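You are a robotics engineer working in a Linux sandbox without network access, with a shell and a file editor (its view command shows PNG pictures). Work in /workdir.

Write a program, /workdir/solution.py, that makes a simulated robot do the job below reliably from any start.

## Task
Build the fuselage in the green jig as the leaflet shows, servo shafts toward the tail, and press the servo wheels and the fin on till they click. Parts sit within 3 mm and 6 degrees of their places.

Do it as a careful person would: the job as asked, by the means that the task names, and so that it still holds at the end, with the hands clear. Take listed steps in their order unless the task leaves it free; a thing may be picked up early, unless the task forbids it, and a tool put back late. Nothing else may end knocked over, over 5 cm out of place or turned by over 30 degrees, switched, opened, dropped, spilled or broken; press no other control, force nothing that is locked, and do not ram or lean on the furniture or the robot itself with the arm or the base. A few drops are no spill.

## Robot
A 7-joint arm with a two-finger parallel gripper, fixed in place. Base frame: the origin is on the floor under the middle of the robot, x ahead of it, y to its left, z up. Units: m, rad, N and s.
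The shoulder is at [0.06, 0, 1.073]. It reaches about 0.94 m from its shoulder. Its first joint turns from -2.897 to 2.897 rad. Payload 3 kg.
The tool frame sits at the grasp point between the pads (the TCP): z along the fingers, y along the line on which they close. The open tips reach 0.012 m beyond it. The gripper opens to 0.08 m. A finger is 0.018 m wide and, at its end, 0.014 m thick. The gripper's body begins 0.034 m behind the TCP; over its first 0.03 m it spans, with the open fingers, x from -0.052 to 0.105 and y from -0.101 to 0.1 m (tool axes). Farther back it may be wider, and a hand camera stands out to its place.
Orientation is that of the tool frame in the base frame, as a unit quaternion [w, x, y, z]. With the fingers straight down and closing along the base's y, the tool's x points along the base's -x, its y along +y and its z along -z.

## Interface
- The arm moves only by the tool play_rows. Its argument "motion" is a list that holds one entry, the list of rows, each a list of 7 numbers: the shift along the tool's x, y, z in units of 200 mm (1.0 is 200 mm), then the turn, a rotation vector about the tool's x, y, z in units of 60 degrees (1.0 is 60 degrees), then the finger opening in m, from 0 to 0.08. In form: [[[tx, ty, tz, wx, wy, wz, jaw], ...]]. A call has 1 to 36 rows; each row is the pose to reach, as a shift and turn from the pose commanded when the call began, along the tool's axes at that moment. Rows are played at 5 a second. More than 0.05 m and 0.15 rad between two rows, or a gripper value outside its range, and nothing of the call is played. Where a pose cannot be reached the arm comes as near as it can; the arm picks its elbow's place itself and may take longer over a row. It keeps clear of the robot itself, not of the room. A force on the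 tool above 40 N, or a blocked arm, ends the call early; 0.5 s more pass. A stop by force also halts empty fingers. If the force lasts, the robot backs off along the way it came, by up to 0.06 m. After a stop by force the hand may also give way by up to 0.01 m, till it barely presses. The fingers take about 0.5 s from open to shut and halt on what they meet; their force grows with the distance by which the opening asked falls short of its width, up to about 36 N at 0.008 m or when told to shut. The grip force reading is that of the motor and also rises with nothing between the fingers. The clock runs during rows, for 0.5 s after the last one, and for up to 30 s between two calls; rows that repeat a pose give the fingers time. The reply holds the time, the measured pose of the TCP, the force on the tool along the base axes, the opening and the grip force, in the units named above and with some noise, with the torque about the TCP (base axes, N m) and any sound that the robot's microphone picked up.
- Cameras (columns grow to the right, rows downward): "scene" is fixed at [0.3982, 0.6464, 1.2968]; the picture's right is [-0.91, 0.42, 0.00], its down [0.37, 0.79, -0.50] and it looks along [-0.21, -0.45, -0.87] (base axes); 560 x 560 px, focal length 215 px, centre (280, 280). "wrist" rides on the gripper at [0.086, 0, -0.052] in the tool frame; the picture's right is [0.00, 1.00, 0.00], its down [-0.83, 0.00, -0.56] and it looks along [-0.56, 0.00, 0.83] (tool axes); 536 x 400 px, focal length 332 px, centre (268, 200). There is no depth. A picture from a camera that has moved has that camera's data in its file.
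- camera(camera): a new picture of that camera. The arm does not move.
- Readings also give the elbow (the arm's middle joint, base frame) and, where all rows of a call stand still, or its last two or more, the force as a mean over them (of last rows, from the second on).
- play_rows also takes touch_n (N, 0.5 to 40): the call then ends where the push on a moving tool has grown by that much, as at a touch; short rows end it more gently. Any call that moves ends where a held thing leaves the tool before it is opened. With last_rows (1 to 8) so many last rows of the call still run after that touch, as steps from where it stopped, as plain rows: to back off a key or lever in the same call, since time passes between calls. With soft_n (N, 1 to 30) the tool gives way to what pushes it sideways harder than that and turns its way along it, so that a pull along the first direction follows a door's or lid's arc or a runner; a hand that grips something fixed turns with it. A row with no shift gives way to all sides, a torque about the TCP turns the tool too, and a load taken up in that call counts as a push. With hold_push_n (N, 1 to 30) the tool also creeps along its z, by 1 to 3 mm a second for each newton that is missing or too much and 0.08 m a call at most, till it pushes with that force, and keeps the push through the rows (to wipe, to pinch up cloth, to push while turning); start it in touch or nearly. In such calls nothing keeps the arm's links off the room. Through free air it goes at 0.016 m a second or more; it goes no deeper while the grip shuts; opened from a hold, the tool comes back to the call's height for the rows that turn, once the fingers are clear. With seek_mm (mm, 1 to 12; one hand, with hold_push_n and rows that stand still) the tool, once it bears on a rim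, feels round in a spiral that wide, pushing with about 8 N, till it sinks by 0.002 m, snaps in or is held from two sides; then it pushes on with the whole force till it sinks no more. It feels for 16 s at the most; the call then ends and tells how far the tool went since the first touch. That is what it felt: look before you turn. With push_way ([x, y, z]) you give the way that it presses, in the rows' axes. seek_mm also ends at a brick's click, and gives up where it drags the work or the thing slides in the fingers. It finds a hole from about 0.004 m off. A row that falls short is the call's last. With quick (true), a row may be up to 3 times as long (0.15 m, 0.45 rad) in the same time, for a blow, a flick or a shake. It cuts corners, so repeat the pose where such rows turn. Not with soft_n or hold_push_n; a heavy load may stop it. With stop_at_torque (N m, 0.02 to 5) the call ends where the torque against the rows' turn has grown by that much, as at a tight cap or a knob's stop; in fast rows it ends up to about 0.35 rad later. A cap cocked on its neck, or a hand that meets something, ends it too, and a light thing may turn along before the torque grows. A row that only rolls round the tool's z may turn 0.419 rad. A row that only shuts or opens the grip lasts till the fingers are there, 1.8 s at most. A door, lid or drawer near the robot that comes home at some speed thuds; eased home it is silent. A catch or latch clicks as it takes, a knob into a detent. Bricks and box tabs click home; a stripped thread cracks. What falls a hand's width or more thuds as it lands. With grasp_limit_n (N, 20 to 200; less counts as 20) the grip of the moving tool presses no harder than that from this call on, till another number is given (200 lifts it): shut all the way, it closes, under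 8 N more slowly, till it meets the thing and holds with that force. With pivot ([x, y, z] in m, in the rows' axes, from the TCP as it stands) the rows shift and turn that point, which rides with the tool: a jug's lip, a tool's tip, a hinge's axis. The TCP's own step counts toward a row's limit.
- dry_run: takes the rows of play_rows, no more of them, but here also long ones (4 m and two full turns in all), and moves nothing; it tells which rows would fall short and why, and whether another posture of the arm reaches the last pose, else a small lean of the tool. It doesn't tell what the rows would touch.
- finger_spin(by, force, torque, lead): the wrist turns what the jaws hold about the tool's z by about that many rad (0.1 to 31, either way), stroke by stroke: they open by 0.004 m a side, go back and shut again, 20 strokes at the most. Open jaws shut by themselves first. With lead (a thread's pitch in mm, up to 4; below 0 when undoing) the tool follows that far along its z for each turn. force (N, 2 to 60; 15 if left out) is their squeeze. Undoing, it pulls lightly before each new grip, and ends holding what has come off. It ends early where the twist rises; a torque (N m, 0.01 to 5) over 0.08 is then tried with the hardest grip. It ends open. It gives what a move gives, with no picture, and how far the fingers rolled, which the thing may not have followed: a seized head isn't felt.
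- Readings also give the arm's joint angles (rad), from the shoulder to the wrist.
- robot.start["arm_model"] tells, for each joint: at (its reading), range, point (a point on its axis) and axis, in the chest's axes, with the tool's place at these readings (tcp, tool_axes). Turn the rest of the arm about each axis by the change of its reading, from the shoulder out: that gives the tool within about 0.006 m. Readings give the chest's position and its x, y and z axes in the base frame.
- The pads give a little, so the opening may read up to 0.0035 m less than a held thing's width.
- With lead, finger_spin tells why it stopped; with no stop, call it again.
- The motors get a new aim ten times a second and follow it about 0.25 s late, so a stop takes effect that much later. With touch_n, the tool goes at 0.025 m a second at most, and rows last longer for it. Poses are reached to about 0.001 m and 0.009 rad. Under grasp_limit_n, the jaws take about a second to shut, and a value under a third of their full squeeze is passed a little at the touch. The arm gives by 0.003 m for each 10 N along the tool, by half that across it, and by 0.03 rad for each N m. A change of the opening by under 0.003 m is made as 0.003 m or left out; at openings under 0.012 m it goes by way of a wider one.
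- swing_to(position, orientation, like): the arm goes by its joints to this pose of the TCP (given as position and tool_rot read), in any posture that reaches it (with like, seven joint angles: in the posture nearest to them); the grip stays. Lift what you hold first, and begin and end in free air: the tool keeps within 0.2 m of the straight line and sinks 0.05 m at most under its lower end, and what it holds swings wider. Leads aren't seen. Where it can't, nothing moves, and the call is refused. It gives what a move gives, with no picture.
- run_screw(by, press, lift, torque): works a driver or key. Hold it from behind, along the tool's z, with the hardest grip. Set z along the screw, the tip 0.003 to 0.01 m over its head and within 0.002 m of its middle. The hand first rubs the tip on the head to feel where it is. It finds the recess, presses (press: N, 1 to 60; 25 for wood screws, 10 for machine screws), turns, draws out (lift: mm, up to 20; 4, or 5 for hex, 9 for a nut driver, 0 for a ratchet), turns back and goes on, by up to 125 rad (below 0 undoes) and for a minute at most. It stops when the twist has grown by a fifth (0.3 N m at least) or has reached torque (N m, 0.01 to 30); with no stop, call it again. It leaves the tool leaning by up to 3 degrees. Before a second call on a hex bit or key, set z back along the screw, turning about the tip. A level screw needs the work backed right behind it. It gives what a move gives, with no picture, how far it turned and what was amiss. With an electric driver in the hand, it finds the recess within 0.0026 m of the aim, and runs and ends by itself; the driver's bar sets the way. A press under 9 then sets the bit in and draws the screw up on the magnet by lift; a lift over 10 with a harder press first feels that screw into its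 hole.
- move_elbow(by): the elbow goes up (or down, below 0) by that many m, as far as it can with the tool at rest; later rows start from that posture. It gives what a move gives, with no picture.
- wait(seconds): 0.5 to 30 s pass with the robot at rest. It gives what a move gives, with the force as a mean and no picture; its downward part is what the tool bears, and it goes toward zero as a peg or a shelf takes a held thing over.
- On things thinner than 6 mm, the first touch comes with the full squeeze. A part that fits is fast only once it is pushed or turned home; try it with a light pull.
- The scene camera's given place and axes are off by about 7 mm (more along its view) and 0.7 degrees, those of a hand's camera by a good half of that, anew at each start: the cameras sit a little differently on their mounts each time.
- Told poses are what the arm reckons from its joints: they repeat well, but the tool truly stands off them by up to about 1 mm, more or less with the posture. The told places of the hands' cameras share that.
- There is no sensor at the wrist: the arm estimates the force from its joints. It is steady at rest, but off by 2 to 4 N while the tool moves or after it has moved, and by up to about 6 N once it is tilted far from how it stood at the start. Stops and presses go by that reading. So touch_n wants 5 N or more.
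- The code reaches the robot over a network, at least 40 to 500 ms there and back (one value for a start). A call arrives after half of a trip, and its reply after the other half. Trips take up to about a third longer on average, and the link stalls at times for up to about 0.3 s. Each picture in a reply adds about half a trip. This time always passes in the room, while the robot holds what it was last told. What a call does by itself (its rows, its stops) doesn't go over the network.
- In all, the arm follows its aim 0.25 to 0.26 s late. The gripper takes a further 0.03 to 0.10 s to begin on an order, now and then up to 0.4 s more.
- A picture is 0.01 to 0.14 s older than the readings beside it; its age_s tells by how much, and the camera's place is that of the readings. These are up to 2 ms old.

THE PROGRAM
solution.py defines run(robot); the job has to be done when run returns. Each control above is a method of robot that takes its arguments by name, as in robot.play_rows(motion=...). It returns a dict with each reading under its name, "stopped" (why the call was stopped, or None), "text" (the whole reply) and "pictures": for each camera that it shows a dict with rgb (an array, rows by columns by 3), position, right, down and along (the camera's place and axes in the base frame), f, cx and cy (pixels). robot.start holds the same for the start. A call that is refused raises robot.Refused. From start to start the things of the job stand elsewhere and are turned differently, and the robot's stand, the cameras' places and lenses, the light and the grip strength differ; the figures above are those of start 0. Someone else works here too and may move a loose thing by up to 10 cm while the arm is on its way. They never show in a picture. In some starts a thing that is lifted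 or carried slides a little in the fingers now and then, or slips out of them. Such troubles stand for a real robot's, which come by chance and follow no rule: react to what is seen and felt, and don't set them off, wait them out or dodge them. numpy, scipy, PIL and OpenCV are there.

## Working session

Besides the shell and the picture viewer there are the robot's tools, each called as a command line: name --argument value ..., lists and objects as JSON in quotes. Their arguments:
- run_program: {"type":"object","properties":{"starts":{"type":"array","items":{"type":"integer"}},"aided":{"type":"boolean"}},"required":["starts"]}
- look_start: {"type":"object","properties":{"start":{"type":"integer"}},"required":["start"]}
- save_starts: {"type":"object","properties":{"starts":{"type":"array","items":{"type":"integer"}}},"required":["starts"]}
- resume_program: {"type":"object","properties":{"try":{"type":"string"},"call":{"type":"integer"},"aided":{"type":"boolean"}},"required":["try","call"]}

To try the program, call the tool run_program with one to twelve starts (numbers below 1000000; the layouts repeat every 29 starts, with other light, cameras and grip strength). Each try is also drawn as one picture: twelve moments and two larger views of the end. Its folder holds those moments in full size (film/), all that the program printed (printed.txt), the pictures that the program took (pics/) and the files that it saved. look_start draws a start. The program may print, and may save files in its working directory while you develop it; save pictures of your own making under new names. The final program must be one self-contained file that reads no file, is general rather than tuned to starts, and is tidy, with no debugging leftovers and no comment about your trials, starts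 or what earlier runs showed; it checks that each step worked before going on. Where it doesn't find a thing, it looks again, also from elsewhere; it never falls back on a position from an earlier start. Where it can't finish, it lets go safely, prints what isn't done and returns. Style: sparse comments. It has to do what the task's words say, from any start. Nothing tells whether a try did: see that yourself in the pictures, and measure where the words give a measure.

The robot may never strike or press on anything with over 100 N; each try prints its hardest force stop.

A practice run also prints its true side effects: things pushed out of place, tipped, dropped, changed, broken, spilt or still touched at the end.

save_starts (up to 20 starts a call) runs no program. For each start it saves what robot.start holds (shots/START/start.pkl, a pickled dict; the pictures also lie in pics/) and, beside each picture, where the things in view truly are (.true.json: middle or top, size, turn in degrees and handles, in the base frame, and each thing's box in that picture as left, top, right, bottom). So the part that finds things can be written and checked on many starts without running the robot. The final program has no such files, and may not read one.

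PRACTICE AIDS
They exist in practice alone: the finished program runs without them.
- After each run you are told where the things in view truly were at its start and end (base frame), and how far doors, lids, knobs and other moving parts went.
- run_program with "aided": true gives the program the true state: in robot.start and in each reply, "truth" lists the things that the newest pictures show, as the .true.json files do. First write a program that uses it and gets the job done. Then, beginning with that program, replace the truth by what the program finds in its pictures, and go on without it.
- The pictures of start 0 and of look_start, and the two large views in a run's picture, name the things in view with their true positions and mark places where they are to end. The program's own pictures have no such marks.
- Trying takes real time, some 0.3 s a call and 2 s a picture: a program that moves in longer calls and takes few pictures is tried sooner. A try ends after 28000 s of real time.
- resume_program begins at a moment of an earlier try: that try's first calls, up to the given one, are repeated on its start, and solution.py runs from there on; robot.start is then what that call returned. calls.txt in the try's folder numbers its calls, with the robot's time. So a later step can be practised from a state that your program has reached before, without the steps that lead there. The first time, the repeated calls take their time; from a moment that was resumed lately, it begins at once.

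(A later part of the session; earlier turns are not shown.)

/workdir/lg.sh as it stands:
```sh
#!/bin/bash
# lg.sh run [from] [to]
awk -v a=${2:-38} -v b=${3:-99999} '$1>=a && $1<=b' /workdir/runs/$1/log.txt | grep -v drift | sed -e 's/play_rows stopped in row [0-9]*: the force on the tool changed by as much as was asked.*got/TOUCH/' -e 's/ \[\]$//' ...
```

run_program --starts '[0,1,3,5,6,8,9,10,15,16,20,22]' --aided true

```text
start 0: the program ran to its end; ended at 167 s after 108 calls; force stops 0; side effects: none; picture: runs/015_start0/film.png
truly, at the start (base frame, m): forked former middle [0.221, 0.783, 0.781], turned 45.0 degrees; firewall middle [0.3, 0.704, 0.772], turned 45.0 degrees; low former middle [0.379, 0.625, 0.768], turned 45.0 degrees; window former middle [0.459, 0.545, 0.781], turned 45.0 degrees; nose hatch middle [0.719, 0.49, 0.754], turned 98.0 degrees; wing dowel middle [0.362, 0.323, 0.759], turned 45.0 degrees; wing dowel middle [0.391, 0.351, 0.759], turned 45.0 degrees; fuselage side middle [0.1, 0.475, 0.779], turned -45.0 degrees; fuselage side middle [0.132, 0.507, 0.779], turned -45.0 degrees; tail boom middle [0.15, 0.644, 0.77], turned -52.0 degrees; tailplane middle [0.317, 0.277, 0.754], turned 45.0 degrees; micro servo middle [0.595, 0.43, 0.756], turned -158.0 degrees; micro servo middle [0.467, 0.083, 0.756], turned -54.0 degrees; small battery middle [0.393, 0.163, 0.751], turned 133.0 degrees; receiver middle [0.506, 0.473, 0.761], turned -62.0 degrees; servo plate middle [0.575, 0.316, 0.753], turned 58.0 degrees
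truly, at the end (base frame, m): forked former middle [0.221, 0.783, 0.781], turned 45.0 degrees; firewall middle [0.3, 0.704, 0.772], turned 45.0 degrees; low former middle [0.379, 0.625, 0.768], turned 45.0 degrees; window former middle [0.459, 0.545, 0.781], turned 45.0 degrees; nose hatch middle [0.719, 0.49, 0.754], turned 98.0 degrees; wing dowel middle [0.362, 0.323, 0.759], turned 45.0 degrees; wing dowel middle [0.391, 0.351, 0.759], turned 45.0 degrees; fuselage side middle [0.1, 0.475, 0.779], turned -45.0 degrees; fuselage side middle [0.132, 0.507, 0.779], turned -45.0 degrees; tail boom middle [0.15, 0.644, 0.77], turned -52.0 degrees; tailplane middle [0.317, 0.277, 0.754], turned 45.0 degrees; micro servo middle [0.595, 0.43, 0.756], turned -158.0 degrees; receiver middle [0.506, 0.473, 0.761], turned -62.0 degrees; servo plate middle [0.575, 0.316, 0.753], turned 58.0 degrees; servo wheel middle [0.51, 0.232, 0.748], turned -75.0 degrees; tail fin middle [0.666, 0.352, 0.785], turned -45.0 degrees
truly, parts that move: vice jaw slides from 0 (shut) to 80 (open) mm: 0 at the start, 0 to 0 on the way, 0 at the end
Not done: battery

start 1: the program ran to its end; ended at 254 s after 127 calls; force stops 0; side effects: none; picture: runs/015_start1/film.png
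truly, at the start (base frame, m): forked former middle [0.292, 0.641, 0.781], turned 45.0 degrees; firewall middle [0.371, 0.562, 0.772], turned 45.0 degrees; low former middle [0.45, 0.483, 0.768], turned 45.0 degrees; window former middle [0.53, 0.404, 0.781], turned 45.0 degrees; nose hatch middle [0.77, 0.432, 0.754], turned -78.0 degrees; wing dowel middle [0.433, 0.181, 0.759], turned 45.0 degrees; wing dowel middle [0.461, 0.21, 0.759], turned 45.0 degrees; fuselage side middle [0.171, 0.334, 0.779], turned -45.0 degrees; fuselage side middle [0.203, 0.366, 0.779], turned -45.0 degrees; tail boom middle [0.229, 0.503, 0.771], turned 112.0 degrees; tailplane middle [0.387, 0.136, 0.754], turned 45.0 degrees; micro servo middle [0.479, 0.06, 0.759], turned -62.0 degrees; micro servo middle [0.509, 0.144, 0.756], turned -127.0 degrees; small battery middle [0.601, 0.155, 0.76], turned 27.0 degrees; receiver middle [0.681, 0.093, 0.765], turned -129.0 degrees; servo plate middle [0.413, 0.111, 0.757], turned -123.0 degrees
truly, at the end (base frame, m): forked former middle [0.292, 0.641, 0.781], turned 45.0 degrees; firewall middle [0.371, 0.562, 0.772], turned 45.0 degrees; low former middle [0.45, 0.483, 0.768], turned 45.0 degrees; window former middle [0.53, 0.404, 0.781], turned 45.0 degrees; nose hatch middle [0.77, 0.432, 0.754], turned -78.0 degrees; wing dowel middle [0.433, 0.181, 0.759], turned 45.0 degrees; wing dowel middle [0.461, 0.21, 0.759], turned 45.0 degrees; fuselage side middle [0.171, 0.334, 0.779], turned -45.0 degrees; fuselage side middle [0.203, 0.366, 0.779], turned -45.0 degrees; tail boom middle [0.129, 0.586, 0.754], turned -135.0 degrees; tailplane middle [0.387, 0.136, 0.754], turned 45.0 degrees; micro servo middle [0.479, 0.06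, 0.759], turned -62.0 degrees; micro servo middle [0.509, 0.144, 0.756], turned -127.0 degrees; small battery middle [0.601, 0.155, 0.76], turned 27.0 degrees; receiver middle [0.681, 0.093, 0.765], turned -129.0 degrees; servo plate middle [0.413, 0.111, 0.757], turned -123.0 degrees
Not done: battery

start 3: the program ran to its end; ended at 178 s after 108 calls; force stops 0; side effects: none; picture: runs/015_start3/film.png
truly, at the start (base frame, m): forked former middle [0.221, 0.712, 0.781], turned 45.0 degrees; firewall middle [0.301, 0.633, 0.772], turned 45.0 degrees; low former middle [0.38, 0.554, 0.768], turned 45.0 degrees; window former middle [0.459, 0.474, 0.781], turned 45.0 degrees; nose hatch middle [0.575, 0.433, 0.754], turned -59.0 degrees; wing dowel middle [0.362, 0.252, 0.759], turned 45.0 degrees; wing dowel middle [0.391, 0.28, 0.759], turned 45.0 degrees; fuselage side middle [0.1, 0.404, 0.779], turned -45.0 degrees; fuselage side middle [0.141, 0.438, 0.779], turned -40.0 degrees; tail boom middle [0.254, 0.48, 0.771], turned -36.0 degrees; tailplane middle [0.319, 0.18, 0.754], turned 41.0 degrees; micro servo middle [0.478, -0.018, 0.756], turned 57.0 degrees; micro servo middle [0.523, 0.232, 0.76], turned 2.0 degrees; small battery middle [0.442, 0.025, 0.756], turned 131.0 degrees; receiver middle [0.538, 0.34, 0.761], turned 41.0 degrees; servo plate middle [0.612, 0.19, 0.753], turned -64.0 degrees
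truly, at the end (base frame, m): forked former middle [0.221, 0.712, 0.781], turned 45.0 degrees; firewall middle [0.301, 0.633, 0.772], turned 45.0 degrees; low former middle [0.38, 0.554, 0.768], turned 45.0 degrees; window former middle [0.459, 0.474, 0.781], turned 45.0 degrees; nose hatch middle [0.575, 0.433, 0.754], turned -59.0 degrees; wing dowel middle [0.362, 0.252, 0.759], turned 45.0 degrees; wing dowel middle [0.391, 0.28, 0.759], turned 45.0 degrees; fuselage side middle [0.1, 0.404, 0.779], turned -45.0 degrees; fuselage side middle [0.141, 0.438, 0.779], turned -40.0 degrees; tail boom middle [0.254, 0.48, 0.771], turned -36.0 degrees; tailplane middle [0.319, 0.18, 0.754], turned 41.0 degrees; micro servo middle [0.523, 0.232, 0.76], turned 2.0 degrees; receiver middle [0.538, 0.34, 0.761], turned 41.0 degrees; servo wheel middle [0.485, 0.127, 0.748], turned -46.0 degrees; tail fin middle [0.666, 0.281, 0.785], turned -45.0 degrees; fuselage leaflet middle [0.601, 0.652, 0.873], turned -41.0 degrees
Not done: battery

start 5: the program ran to its end; ended at 1313 s after 852 calls; force stops 1, the hardest at 40 N; side effects: none; picture: runs/015_start5/film.png
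truly, at the start (base frame, m): forked former middle [0.292, 0.712, 0.781], turned 45.0 degrees; firewall middle [0.371, 0.633, 0.772], turned 45.0 degrees; low former middle [0.45, 0.554, 0.768], turned 45.0 degrees; window former middle [0.529, 0.475, 0.781], turned 45.0 degrees; nose hatch middle [0.662, 0.446, 0.754], turned 61.0 degrees; wing dowel middle [0.433, 0.252, 0.759], turned 45.0 degrees; wing dowel middle [0.461, 0.281, 0.759], turned 45.0 degrees; fuselage side middle [0.187, 0.363, 0.776], turned -42.0 degrees; fuselage side middle [0.176, 0.455, 0.777], turned -33.0 degrees; tail boom middle [0.24, 0.477, 0.772], turned -45.0 degrees; tailplane middle [0.396, 0.19, 0.754], turned 45.0 degrees; micro servo middle [0.812, 0.418, 0.756], turned -144.0 degrees; micro servo middle [0.413, 0.357, 0.756], turned -41.0 degrees; small battery middle [0.781, 0.503, 0.756], turned 142.0 degrees; receiver middle [0.683, 0.274, 0.765], turned -165.0 degrees; servo plate middle [0.625, 0.201, 0.753], turned 32.0 degrees
truly, at the end (base frame, m): forked former middle [0.355, 0.5, 0.782], turned 135.0 degrees; firewall middle [0.228, 0.627, 0.773], turned -45.0 degrees; low former middle [0.419, 0.436, 0.769], turned 135.0 degrees; window former middle [0.291, 0.564, 0.782], turned 135.0 degrees; nose hatch middle [0.257, 0.599, 0.809], turned -45.0 degrees; wing dowel middle [0.343, 0.512, 0.812], turned 135.0 degrees; wing dowel middle [0.299, 0.547, 0.812], turned 135.0 degrees; fuselage side middle [0.301, 0.509, 0.789], turned -45.0 degrees; fuselage side middle [0.346, 0.554, 0.789], turned -45.0 degrees; tail boom middle [0.461, 0.394, 0.79], turned -45.0 degrees; tailplane middle [0.556, 0.299, 0.793], turned -44.0 degrees; micro servo middle [0.373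, 0.454, 0.802], turned -45.0 degrees; micro servo middle [0.397, 0.479, 0.802], turned -44.0 degrees; small battery middle [0.26, 0.596, 0.775], turned -45.0 degrees; receiver middle [0.323, 0.531, 0.78], turned 135.0 degrees; servo plate middle [0.385, 0.467, 0.801], turned -45.0 degrees

start 6: the program ran to its end; ended at 1461 s after 894 calls; force stops 0; side effects: none; picture: runs/015_start6/film.png
truly, at the start (base frame, m): forked former middle [0.221, 0.712, 0.781], turned 45.0 degrees; firewall middle [0.301, 0.633, 0.772], turned 45.0 degrees; low former middle [0.38, 0.554, 0.768], turned 45.0 degrees; window former middle [0.459, 0.474, 0.781], turned 45.0 degrees; nose hatch middle [0.755, 0.367, 0.754], turned 179.0 degrees; wing dowel middle [0.362, 0.252, 0.759], turned 45.0 degrees; wing dowel middle [0.391, 0.28, 0.759], turned 45.0 degrees; fuselage side middle [0.1, 0.404, 0.779], turned -45.0 degrees; fuselage side middle [0.132, 0.436, 0.779], turned -45.0 degrees; tail boom middle [0.17, 0.477, 0.772], turned -45.0 degrees; tailplane middle [0.293, 0.197, 0.754], turned 45.0 degrees; micro servo middle [0.472, 0.403, 0.756], turned -136.0 degrees; micro servo middle [0.629, 0.201, 0.76], turned 141.0 degrees; small battery middle [0.394, 0.069, 0.756], turned -62.0 degrees; receiver middle [0.522, 0.035, 0.763], turned -81.0 degrees; servo plate middle [0.525, 0.214, 0.745], turned -40.0 degrees
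truly, at the end (base frame, m): forked former middle [0.285, 0.5, 0.782], turned -45.0 degrees; firewall middle [0.157, 0.627, 0.773], turned 135.0 degrees; low former middle [0.348, 0.436, 0.769], turned 135.0 degrees; window former middle [0.221, 0.563, 0.782], turned 135.0 degrees; nose hatch middle [0.756, 0.365, 0.754], turned 157.0 degrees; wing dowel middle [0.273, 0.512, 0.812], turned 135.0 degrees; wing dowel middle [0.229, 0.548, 0.812], turned -45.0 degrees; fuselage side middle [0.23, 0.509, 0.789], turned -45.0 degrees; fuselage side middle [0.275, 0.554, 0.789], turned -45.0 degrees; tail boom middle [0.391, 0.394, 0.79], turned -45.0 degrees; tailplane middle [0.293, 0.197, 0.754], turned 45.0 degrees; micro servo middle [0.303, 0.454, 0.802], turned -45.0 degrees; micro servo middle [0.327, 0.479, 0.802], turned -45.0 degrees; small battery middle [0.19, 0.596, 0.775], turned 135.0 degrees; receiver middle [0.253, 0.532, 0.78], turned -45.0 degrees; servo plate middle [0.315, 0.467, 0.801], turned -45.0 degrees
truly, parts that move: vice jaw slides from 0 (shut) to 80 (open) mm: 0 at the start, 0 to 0 on the way, 0 at the end; vice handle turns from 0 (shut) to 7200 (open) degrees: 0 at the start, 0 to 0 on the way, 0 at the end
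Not done: hatch

start 8: the program ran to its end; ended at 241 s after 150 calls; force stops 0; side effects: none; picture: runs/015_start8/film.png
truly, at the start (base frame, m): forked former middle [0.292, 0.783, 0.781], turned 45.0 degrees; firewall middle [0.371, 0.704, 0.772], turned 45.0 degrees; low former middle [0.45, 0.624, 0.768], turned 45.0 degrees; window former middle [0.53, 0.545, 0.781], turned 45.0 degrees; nose hatch middle [0.639, 0.462, 0.754], turned -59.0 degrees; wing dowel middle [0.433, 0.323, 0.759], turned 45.0 degrees; wing dowel middle [0.461, 0.351, 0.759], turned 45.0 degrees; fuselage side middle [0.171, 0.475, 0.779], turned -45.0 degrees; fuselage side middle [0.203, 0.507, 0.779], turned -45.0 degrees; tail boom middle [0.24, 0.547, 0.772], turned -45.0 degrees; tailplane middle [0.393, 0.261, 0.754], turned 43.0 degrees; micro servo middle [0.639, 0.34, 0.76], turned 167.0 degrees; micro servo middle [0.595, 0.096, 0.746], turned 63.0 degrees; small battery middle [0.779, 0.504, 0.756], turned 31.0 degrees; receiver middle [0.631, 0.224, 0.765], turned 42.0 degrees; servo plate middle [0.585, 0.284, 0.745], turned 88.0 degrees
truly, at the end (base frame, m): forked former middle [0.292, 0.783, 0.781], turned 45.0 degrees; firewall middle [0.371, 0.704, 0.772], turned 45.0 degrees; low former middle [0.45, 0.624, 0.768], turned 45.0 degrees; window former middle [0.53, 0.545, 0.781], turned 45.0 degrees; nose hatch middle [0.639, 0.462, 0.754], turned -59.0 degrees; wing dowel middle [0.433, 0.323, 0.759], turned 45.0 degrees; wing dowel middle [0.461, 0.351, 0.759], turned 45.0 degrees; fuselage side middle [0.171, 0.475, 0.779], turned -45.0 degrees; fuselage side middle [0.203, 0.507, 0.779], turned -45.0 degrees; tail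 boom middle [0.24, 0.547, 0.772], turned -45.0 degrees; tailplane middle [0.393, 0.261, 0.754], turned 43.0 degrees; micro servo middle [0.639, 0.34, 0.76], turned 167.0 degrees; micro servo middle [0.595, 0.096, 0.746], turned 63.0 degrees; small battery middle [0.779, 0.504, 0.756], turned 31.0 degrees; receiver middle [0.631, 0.224, 0.765], turned 42.0 degrees; servo plate middle [0.585, 0.284, 0.745], turned 88.0 degrees
Not done: battery

start 9: the program ran to its end; ended at 616 s after 465 calls; force stops 0; side effects: none; picture: runs/015_start9/film.png
truly, at the start (base frame, m): forked former middle [0.61, 0.397, 0.781], turned 0.0 degrees; firewall middle [0.61, 0.285, 0.772], turned 0.0 degrees; low former middle [0.61, 0.173, 0.768], turned 0.0 degrees; window former middle [0.61, 0.061, 0.781], turned 0.0 degrees; nose hatch middle [0.728, -0.183, 0.754], turned 147.0 degrees; wing dowel middle [0.385, -0.028, 0.759], turned 0.0 degrees; wing dowel middle [0.425, -0.028, 0.759], turned 0.0 degrees; fuselage side middle [0.279, 0.238, 0.773], turned -86.0 degrees; fuselage side middle [0.329, 0.297, 0.777], turned -86.0 degrees; tail boom middle [0.663, 0.342, 0.754], turned -99.0 degrees; tailplane middle [0.32, -0.028, 0.754], turned 0.0 degrees; micro servo middle [0.293, -0.218, 0.756], turned -172.0 degrees; micro servo middle [0.281, -0.26, 0.756], turned 34.0 degrees; small battery middle [0.44, -0.143, 0.759], turned 110.0 degrees; receiver middle [0.491, -0.22, 0.765], turned 65.0 degrees; servo plate middle [0.304, -0.095, 0.757], turned 144.0 degrees
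truly, at the end (base frame, m): forked former middle [0.505, 0.202, 0.782], turned -90.0 degrees; firewall middle [0.505, 0.382, 0.773], turned -90.0 degrees; low former middle [0.505, 0.112, 0.769], turned -90.0 degrees; window former middle [0.505, 0.292, 0.782], turned 90.0 degrees; nose hatch middle [0.728, -0.183, 0.754], turned 147.0 degrees; wing dowel middle [0.385, -0.028, 0.759], turned 0.0 degrees; wing dowel middle [0.425, -0.028, 0.759], turned 0.0 degrees; fuselage side middle [0.536, 0.247, 0.789], turned -90.0 degrees; fuselage side middle [0.474, 0.246, 0.789], turned -90.0 degrees; tail boom middle [0.505, 0.051, 0.79], turned -90.0 degrees; tailplane middle [0.32, -0.028, 0.754], turned 0.0 degrees; micro servo middle [0.293, -0.218, 0.756], turned -172.0 degrees; micro servo middle [0.281, -0.26, 0.756], turned 34.0 degrees; small battery middle [0.505, 0.338, 0.775], turned 90.0 degrees; receiver middle [0.505, 0.246, 0.78], turned 89.0 degrees; servo plate middle [0.304, -0.095, 0.757], turned 144.0 degrees
Not done: servo plate

start 10: the program ran to its end; ended at 1282 s after 774 calls; force stops 1, the hardest at 40 N; side effects: none; picture: runs/015_start10/film.png
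truly, at the start (base frame, m): forked former middle [0.71, 0.297, 0.781], turned 0.0 degrees; firewall middle [0.71, 0.185, 0.772], turned 0.0 degrees; low former middle [0.71, 0.073, 0.768], turned 0.0 degrees; window former middle [0.71, -0.039, 0.781], turned 0.0 degrees; nose hatch middle [0.764, -0.141, 0.754], turned -174.0 degrees; wing dowel middle [0.485, -0.128, 0.759], turned 0.0 degrees; wing dowel middle [0.525, -0.128, 0.759], turned 0.0 degrees; fuselage side middle [0.374, 0.165, 0.773], turned -90.0 degrees; fuselage side middle [0.452, 0.165, 0.779], turned -90.0 degrees; tail boom middle [0.574, 0.262, 0.771], turned -114.0 degrees; tailplane middle [0.41, -0.109, 0.754], turned 3.0 degrees; micro servo middle [0.4, -0.326, 0.746], turned -71.0 degrees; micro servo middle [0.392, -0.24, 0.756], turned 18.0 degrees; small battery middle [0.565, -0.328, 0.76], turned -91.0 degrees; receiver middle [0.821, -0.281, 0.761], turned 76.0 degrees; servo plate middle [0.648, -0.341, 0.755], turned -119.0 degrees
truly, at the end (base frame, m): forked former middle [0.605, 0.102, 0.782], turned -90.0 degrees; firewall middle [0.605, 0.282, 0.773], turned -90.0 degrees; low former middle [0.605, 0.012, 0.769], turned -90.0 degrees; window former middle [0.605, 0.192, 0.782], turned 90.0 degrees; nose hatch middle [0.764, -0.141, 0.754], turned -174.0 degrees; wing dowel middle [0.485, -0.128, 0.759], turned 0.0 degrees; wing dowel middle [0.525, -0.128, 0.759], turned 0.0 degrees; fuselage side middle [0.636, 0.147, 0.789], turned -90.0 degrees; fuselage side middle [0.574, 0.147, 0.789], turned -90.0 degrees; tail boom middle [0.605, -0.048, 0.79], turned -90.0 degrees; tailplane middle [0.41, -0.109, 0.754], turned 3.0 degrees; micro servo middle [0.474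, 0.312, 0.746], turned -120.0 degrees; micro servo middle [0.623, 0.056, 0.802], turned -90.0 degrees; small battery middle [0.605, 0.236, 0.775], turned -90.0 degrees; receiver middle [0.605, 0.147, 0.78], turned -90.0 degrees; servo plate middle [0.605, 0.057, 0.801], turned 90.0 degrees
Not done: servo

start 15: the program ran to its end; ended at 298 s after 183 calls; force stops 0; side effects: none; picture: runs/015_start15/film.png
truly, at the start (base frame, m): forked former middle [0.292, 0.641, 0.781], turned 45.0 degrees; firewall middle [0.371, 0.562, 0.772], turned 45.0 degrees; low former middle [0.45, 0.483, 0.768], turned 45.0 degrees; window former middle [0.53, 0.404, 0.781], turned 45.0 degrees; nose hatch middle [0.699, 0.365, 0.754], turned -131.0 degrees; wing dowel middle [0.433, 0.181, 0.759], turned 45.0 degrees; wing dowel middle [0.461, 0.21, 0.759], turned 45.0 degrees; fuselage side middle [0.119, 0.414, 0.777], turned -47.0 degrees; fuselage side middle [0.246, 0.356, 0.777], turned -44.0 degrees; tail boom middle [0.173, 0.517, 0.754], turned 136.0 degrees; tailplane middle [0.395, 0.125, 0.754], turned 41.0 degrees; micro servo middle [0.493, 0.124, 0.756], turned 39.0 degrees; micro servo middle [0.67, 0.036, 0.756], turned -160.0 degrees; small battery middle [0.707, 0.131, 0.76], turned -147.0 degrees; receiver middle [0.609, 0.323, 0.761], turned 24.0 degrees; servo plate middle [0.855, 0.318, 0.741], turned 163.0 degrees
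truly, at the end (base frame, m): forked former middle [0.292, 0.641, 0.781], turned 45.0 degrees; firewall middle [0.371, 0.562, 0.772], turned 45.0 degrees; low former middle [0.45, 0.483, 0.768], turned 45.0 degrees; window former middle [0.53, 0.404, 0.781], turned 45.0 degrees; nose hatch middle [0.699, 0.365, 0.754], turned -131.0 degrees; wing dowel middle [0.433, 0.181, 0.759], turned 45.0 degrees; wing dowel middle [0.461, 0.21, 0.759], turned 45.0 degrees; fuselage side middle [0.119, 0.414, 0.777], turned -47.0 degrees; fuselage side middle [0.246, 0.356, 0.777], turned -44.0 degrees; tail boom middle [0.173, 0.517, 0.754], turned 136.0 degrees; tailplane middle [0.395, 0.125, 0.754], turned 41.0 degrees; micro servo middle [0.493, 0.124, 0.756], turned 39.0 degrees; small battery middle [0.173, 0.628, 0.751], turned -134.0 degrees; receiver middle [0.609, 0.323, 0.761], turned 24.0 degrees; servo plate middle [0.855, 0.318, 0.741], turned 163.0 degrees; servo wheel middle [0.57, 0.086, 0.748], turned -55.0 degrees
truly, parts that move: vice jaw slides from 0 (shut) to 80 (open) mm: 0 at the start, 0 to 0 on the way, 0 at the end; vice handle turns from 0 (shut) to 7200 (open) degrees: 0 at the start, 0 to 0 on the way, 0 at the end
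solution.py:1864: UserWarning: Gimbal lock detected. Setting third angle to zero since it is not possible to uniquely determine all angles.
  log('aside', part.name, plan.target, plan.grip.tool, plan.grip.width, plan.openings, plan.cost)  # dev
Not done: battery

start 16: the program ran to its end; ended at 178 s after 107 calls; force stops 0; side effects: none; picture: runs/015_start16/film.png
truly, at the start (base frame, m): forked former middle [0.292, 0.783, 0.781], turned 45.0 degrees; firewall middle [0.371, 0.704, 0.772], turned 45.0 degrees; low former middle [0.45, 0.624, 0.768], turned 45.0 degrees; window former middle [0.53, 0.545, 0.781], turned 45.0 degrees; nose hatch middle [0.624, 0.461, 0.754], turned 123.0 degrees; wing dowel middle [0.433, 0.323, 0.759], turned 45.0 degrees; wing dowel middle [0.461, 0.351, 0.759], turned 45.0 degrees; fuselage side middle [0.157, 0.462, 0.776], turned -43.0 degrees; fuselage side middle [0.203, 0.507, 0.779], turned -45.0 degrees; tail boom middle [0.204, 0.676, 0.769], turned 100.0 degrees; tailplane middle [0.383, 0.246, 0.754], turned 45.0 degrees; micro servo middle [0.631, 0.367, 0.746], turned 45.0 degrees; micro servo middle [0.469, 0.135, 0.756], turned -36.0 degrees; small battery middle [0.344, 0.395, 0.756], turned 45.0 degrees; receiver middle [0.798, 0.316, 0.764], turned -78.0 degrees; servo plate middle [0.694, 0.265, 0.752], turned 168.0 degrees
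truly, at the end (base frame, m): forked former middle [0.292, 0.783, 0.781], turned 45.0 degrees; firewall middle [0.371, 0.704, 0.772], turned 45.0 degrees; low former middle [0.45, 0.624, 0.768], turned 45.0 degrees; window former middle [0.53, 0.545, 0.781], turned 45.0 degrees; nose hatch middle [0.624, 0.461, 0.754], turned 123.0 degrees; wing dowel middle [0.433, 0.323, 0.759], turned 45.0 degrees; wing dowel middle [0.461, 0.351, 0.759], turned 45.0 degrees; fuselage side middle [0.157, 0.462, 0.776], turned -43.0 degrees; fuselage side middle [0.203, 0.507, 0.779], turned -45.0 degrees; tail boom middle [0.204, 0.676, 0.769], turned 100.0 degrees; tailplane middle [0.383, 0.246, 0.754], turned 45.0 degrees; micro servo middle [0.631, 0.367, 0.746], turned 45.0 degrees; micro servo middle [0.469, 0.135, 0.756], turned -36.0 degrees; small battery middle [0.344, 0.395, 0.756], turned 45.0 degrees; receiver middle [0.798, 0.316, 0.764], turned -78.0 degrees; servo plate middle [0.694, 0.265, 0.752], turned 168.0 degrees
Not done: battery

start 20: the program ran to its end; ended at 188 s after 127 calls; force stops 0; side effects: none; picture: runs/015_start20/film.png
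truly, at the start (base frame, m): forked former middle [0.186, 0.747, 0.781], turned 45.0 degrees; firewall middle [0.265, 0.668, 0.772], turned 45.0 degrees; low former middle [0.344, 0.589, 0.768], turned 45.0 degrees; window former middle [0.424, 0.51, 0.781], turned 45.0 degrees; nose hatch middle [0.596, 0.444, 0.754], turned -155.0 degrees; wing dowel middle [0.327, 0.287, 0.759], turned 45.0 degrees; wing dowel middle [0.355, 0.316, 0.759], turned 45.0 degrees; fuselage side middle [0.075, 0.441, 0.779], turned -40.0 degrees; fuselage side middle [0.097, 0.472, 0.779], turned -45.0 degrees; tail boom middle [0.257, 0.563, 0.773], turned -52.0 degrees; tailplane middle [0.281, 0.242, 0.754], turned 45.0 degrees; micro servo middle [0.562, 0.337, 0.76], turned 133.0 degrees; micro servo middle [0.568, 0.267, 0.76], turned 68.0 degrees; small battery middle [0.502, 0.233, 0.76], turned -39.0 degrees; receiver middle [0.387, 0.085, 0.761], turned 17.0 degrees; servo plate middle [0.317, 0.165, 0.752], turned 15.0 degrees
truly, at the end (base frame, m): forked former middle [0.186, 0.747, 0.781], turned 45.0 degrees; firewall middle [0.265, 0.668, 0.772], turned 45.0 degrees; low former middle [0.344, 0.589, 0.768], turned 45.0 degrees; window former middle [0.424, 0.51, 0.781], turned 45.0 degrees; nose hatch middle [0.596, 0.444, 0.754], turned -155.0 degrees; wing dowel middle [0.327, 0.287, 0.759], turned 45.0 degrees; wing dowel middle [0.355, 0.316, 0.759], turned 45.0 degrees; fuselage side middle [0.075, 0.441, 0.779], turned -40.0 degrees; fuselage side middle [0.097, 0.472, 0.779], turned -45.0 degrees; tail boom middle [0.023, 0.692, 0.754], turned -135.0 degrees; tailplane middle [0.281, 0.242, 0.754], turned 45.0 degrees; micro servo middle [0.562, 0.337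, 0.76], turned 133.0 degrees; small battery middle [0.502, 0.233, 0.76], turned -39.0 degrees; servo wheel middle [0.459, 0.194, 0.748], turned -25.0 degrees; tail fin middle [0.631, 0.317, 0.785], turned -45.0 degrees; fuselage leaflet middle [0.482, 0.739, 0.873], turned -52.0 degrees
Not done: battery

start 22: the program ran to its end; ended at 250 s after 138 calls; force stops 0; side effects: none; picture: runs/015_start22/film.png
truly, at the start (base frame, m): forked former middle [0.292, 0.641, 0.781], turned 45.0 degrees; firewall middle [0.371, 0.562, 0.772], turned 45.0 degrees; low former middle [0.45, 0.483, 0.768], turned 45.0 degrees; window former middle [0.53, 0.404, 0.781], turned 45.0 degrees; nose hatch middle [0.813, 0.313, 0.754], turned 78.0 degrees; wing dowel middle [0.433, 0.181, 0.759], turned 45.0 degrees; wing dowel middle [0.461, 0.21, 0.759], turned 45.0 degrees; fuselage side middle [0.171, 0.334, 0.779], turned -45.0 degrees; fuselage side middle [0.203, 0.366, 0.779], turned -45.0 degrees; tail boom middle [0.385, 0.408, 0.773], turned -63.0 degrees; tailplane middle [0.396, 0.121, 0.754], turned 47.0 degrees; micro servo middle [0.545, 0.015, 0.76], turned -145.0 degrees; micro servo middle [0.495, 0.116, 0.756], turned -107.0 degrees; small battery middle [0.527, -0.047, 0.756], turned -33.0 degrees; receiver middle [0.594, 0.187, 0.76], turned -41.0 degrees; servo plate middle [0.709, 0.12, 0.75], turned 61.0 degrees
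truly, at the end (base frame, m): forked former middle [0.292, 0.641, 0.781], turned 45.0 degrees; firewall middle [0.371, 0.562, 0.772], turned 45.0 degrees; low former middle [0.45, 0.483, 0.768], turned 45.0 degrees; window former middle [0.53, 0.404, 0.781], turned 45.0 degrees; nose hatch middle [0.813, 0.313, 0.754], turned 78.0 degrees; wing dowel middle [0.433, 0.181, 0.759], turned 45.0 degrees; wing dowel middle [0.461, 0.21, 0.759], turned 45.0 degrees; fuselage side middle [0.171, 0.334, 0.779], turned -45.0 degrees; fuselage side middle [0.203, 0.366, 0.779], turned -45.0 degrees; tail boom middle [0.129, 0.585, 0.754], turned -135.0 degrees; tailplane middle [0.396, 0.121, 0.754], turned 47.0 degrees; micro servo middle [0.545, 0.015, 0.76], turned -145.0 degrees; micro servo middle [0.495, 0.116, 0.756], turned -107.0 degrees; small battery middle [0.52, -0.029, 0.756], turned -46.0 degrees; receiver middle [0.594, 0.187, 0.76], turned -41.0 degrees; servo plate middle [0.709, 0.12, 0.75], turned 61.0 degrees
truly, parts that move: vice jaw slides from 0 (shut) to 80 (open) mm: 0 at the start, 0 to 0 on the way, 0 at the end
Not done: battery
```

```bash
cd /workdir && ls && wc -l src/*.py
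```

```text
__pycache__
ba.py
build.py
dev.py
ed.py
lg.sh
lib0.py
meas.py
mont.py
pfit.py
pics
runs
shots
show.py
solution.py
src
start0
tmp
tr.py
   239 src/a_geometry.py
   119 src/b_models.py
   154 src/c_edges.py
   306 src/c_search.py
   100 src/d_jig.py
   185 src/e_arm.py
   140 src/f_parts.py
   239 src/g_bench.py
   129 src/h_plan.py
   342 src/i_build.py
    53 src/z_dev.py
  2006 total
```

```bash
cd /workdir && ls runs | tail -40 && for s in 0 1 3; do echo "#### $s"; ./lg.sh 015_start$s | grep -E "=====|TROUBLE|aside|!!" | head -30; done
```

```text
006_start23
007_start23
008_start0
008_start1
008_start2
009_start0
009_start1
009_start2
010_start29
010_start30
010_start31
010_start32
010_start33
010_start34
010_start35
010_start36
010_start37
010_start38
011_start13
011_start2
012_start12
012_start14
012_start2
012_start4
013_start12
013_start21
013_start4
014_start21
015_start0
015_start1
015_start10
015_start15
015_start16
015_start20
015_start22
015_start3
015_start5
015_start6
015_start8
015_start9
#### 0
43 TROUBLE the boom cannot be gripped
45 ===== 0 battery clock 80.50 cpu 25.94 real 146.92
51 TROUBLE the boom cannot be gripped
53 ===== 0 battery clock 92.00 cpu 26.91 real 155.99
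59 TROUBLE the boom cannot be gripped
61 ===== 0 battery clock 103.40 cpu 27.78 real 162.77
67 TROUBLE the boom cannot be gripped
69 ===== 0 battery clock 114.80 cpu 28.63 real 169.82
75 TROUBLE the boom cannot be gripped
77 ===== 0 battery clock 126.00 cpu 29.47 real 176.61
83 TROUBLE the boom cannot be gripped
85 ===== 0 battery clock 137.30 cpu 30.32 real 183.42
91 TROUBLE the boom cannot be gripped
93 ===== 0 battery clock 148.70 cpu 31.26 real 190.01
#### 1
43 TROUBLE the boom cannot be gripped
45 ===== 0 battery clock 97.20 cpu 26.35 real 156.84
51 TROUBLE the boom cannot be gripped
53 ===== 0 battery clock 111.70 cpu 27.20 real 165.51
59 TROUBLE the boom cannot be gripped
61 ===== 0 battery clock 126.40 cpu 28.05 real 173.58
67 TROUBLE the boom cannot be gripped
69 ===== 0 battery clock 141.20 cpu 28.95 real 183.39
75 TROUBLE the boom cannot be gripped
77 ===== 0 battery clock 155.80 cpu 29.93 real 193.56
83 TROUBLE the boom cannot be gripped
85 ===== 0 battery clock 170.60 cpu 30.95 real 201.54
91 aside boom (-90.0 -50.0 8.0|-90.0 0 0) (-40.0 0 8.0|180.0 0 180.0) 10 (24.00 24.00) 1.36
108 !! play_rows TOUCH 
111 ===== 0 battery clock 223.60 cpu 32.39 real 232.70
#### 3
43 TROUBLE the boom cannot be gripped
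45 ===== 0 battery clock 84.20 cpu 24.74 real 148.71
51 TROUBLE the boom cannot be gripped
53 ===== 0 battery clock 96.40 cpu 25.52 real 155.31
59 TROUBLE the boom cannot be gripped
61 ===== 0 battery clock 108.70 cpu 26.32 real 162.09
67 TROUBLE the boom cannot be gripped
69 ===== 0 battery clock 120.80 cpu 27.10 real 169.49
75 TROUBLE the boom cannot be gripped
77 ===== 0 battery clock 133.10 cpu 27.98 real 176.89
83 TROUBLE the boom cannot be gripped
85 ===== 0 battery clock 145.40 cpu 28.88 real 184.84
91 TROUBLE the boom cannot be gripped
93 ===== 0 battery clock 157.70 cpu 29.88 real 193.42
```

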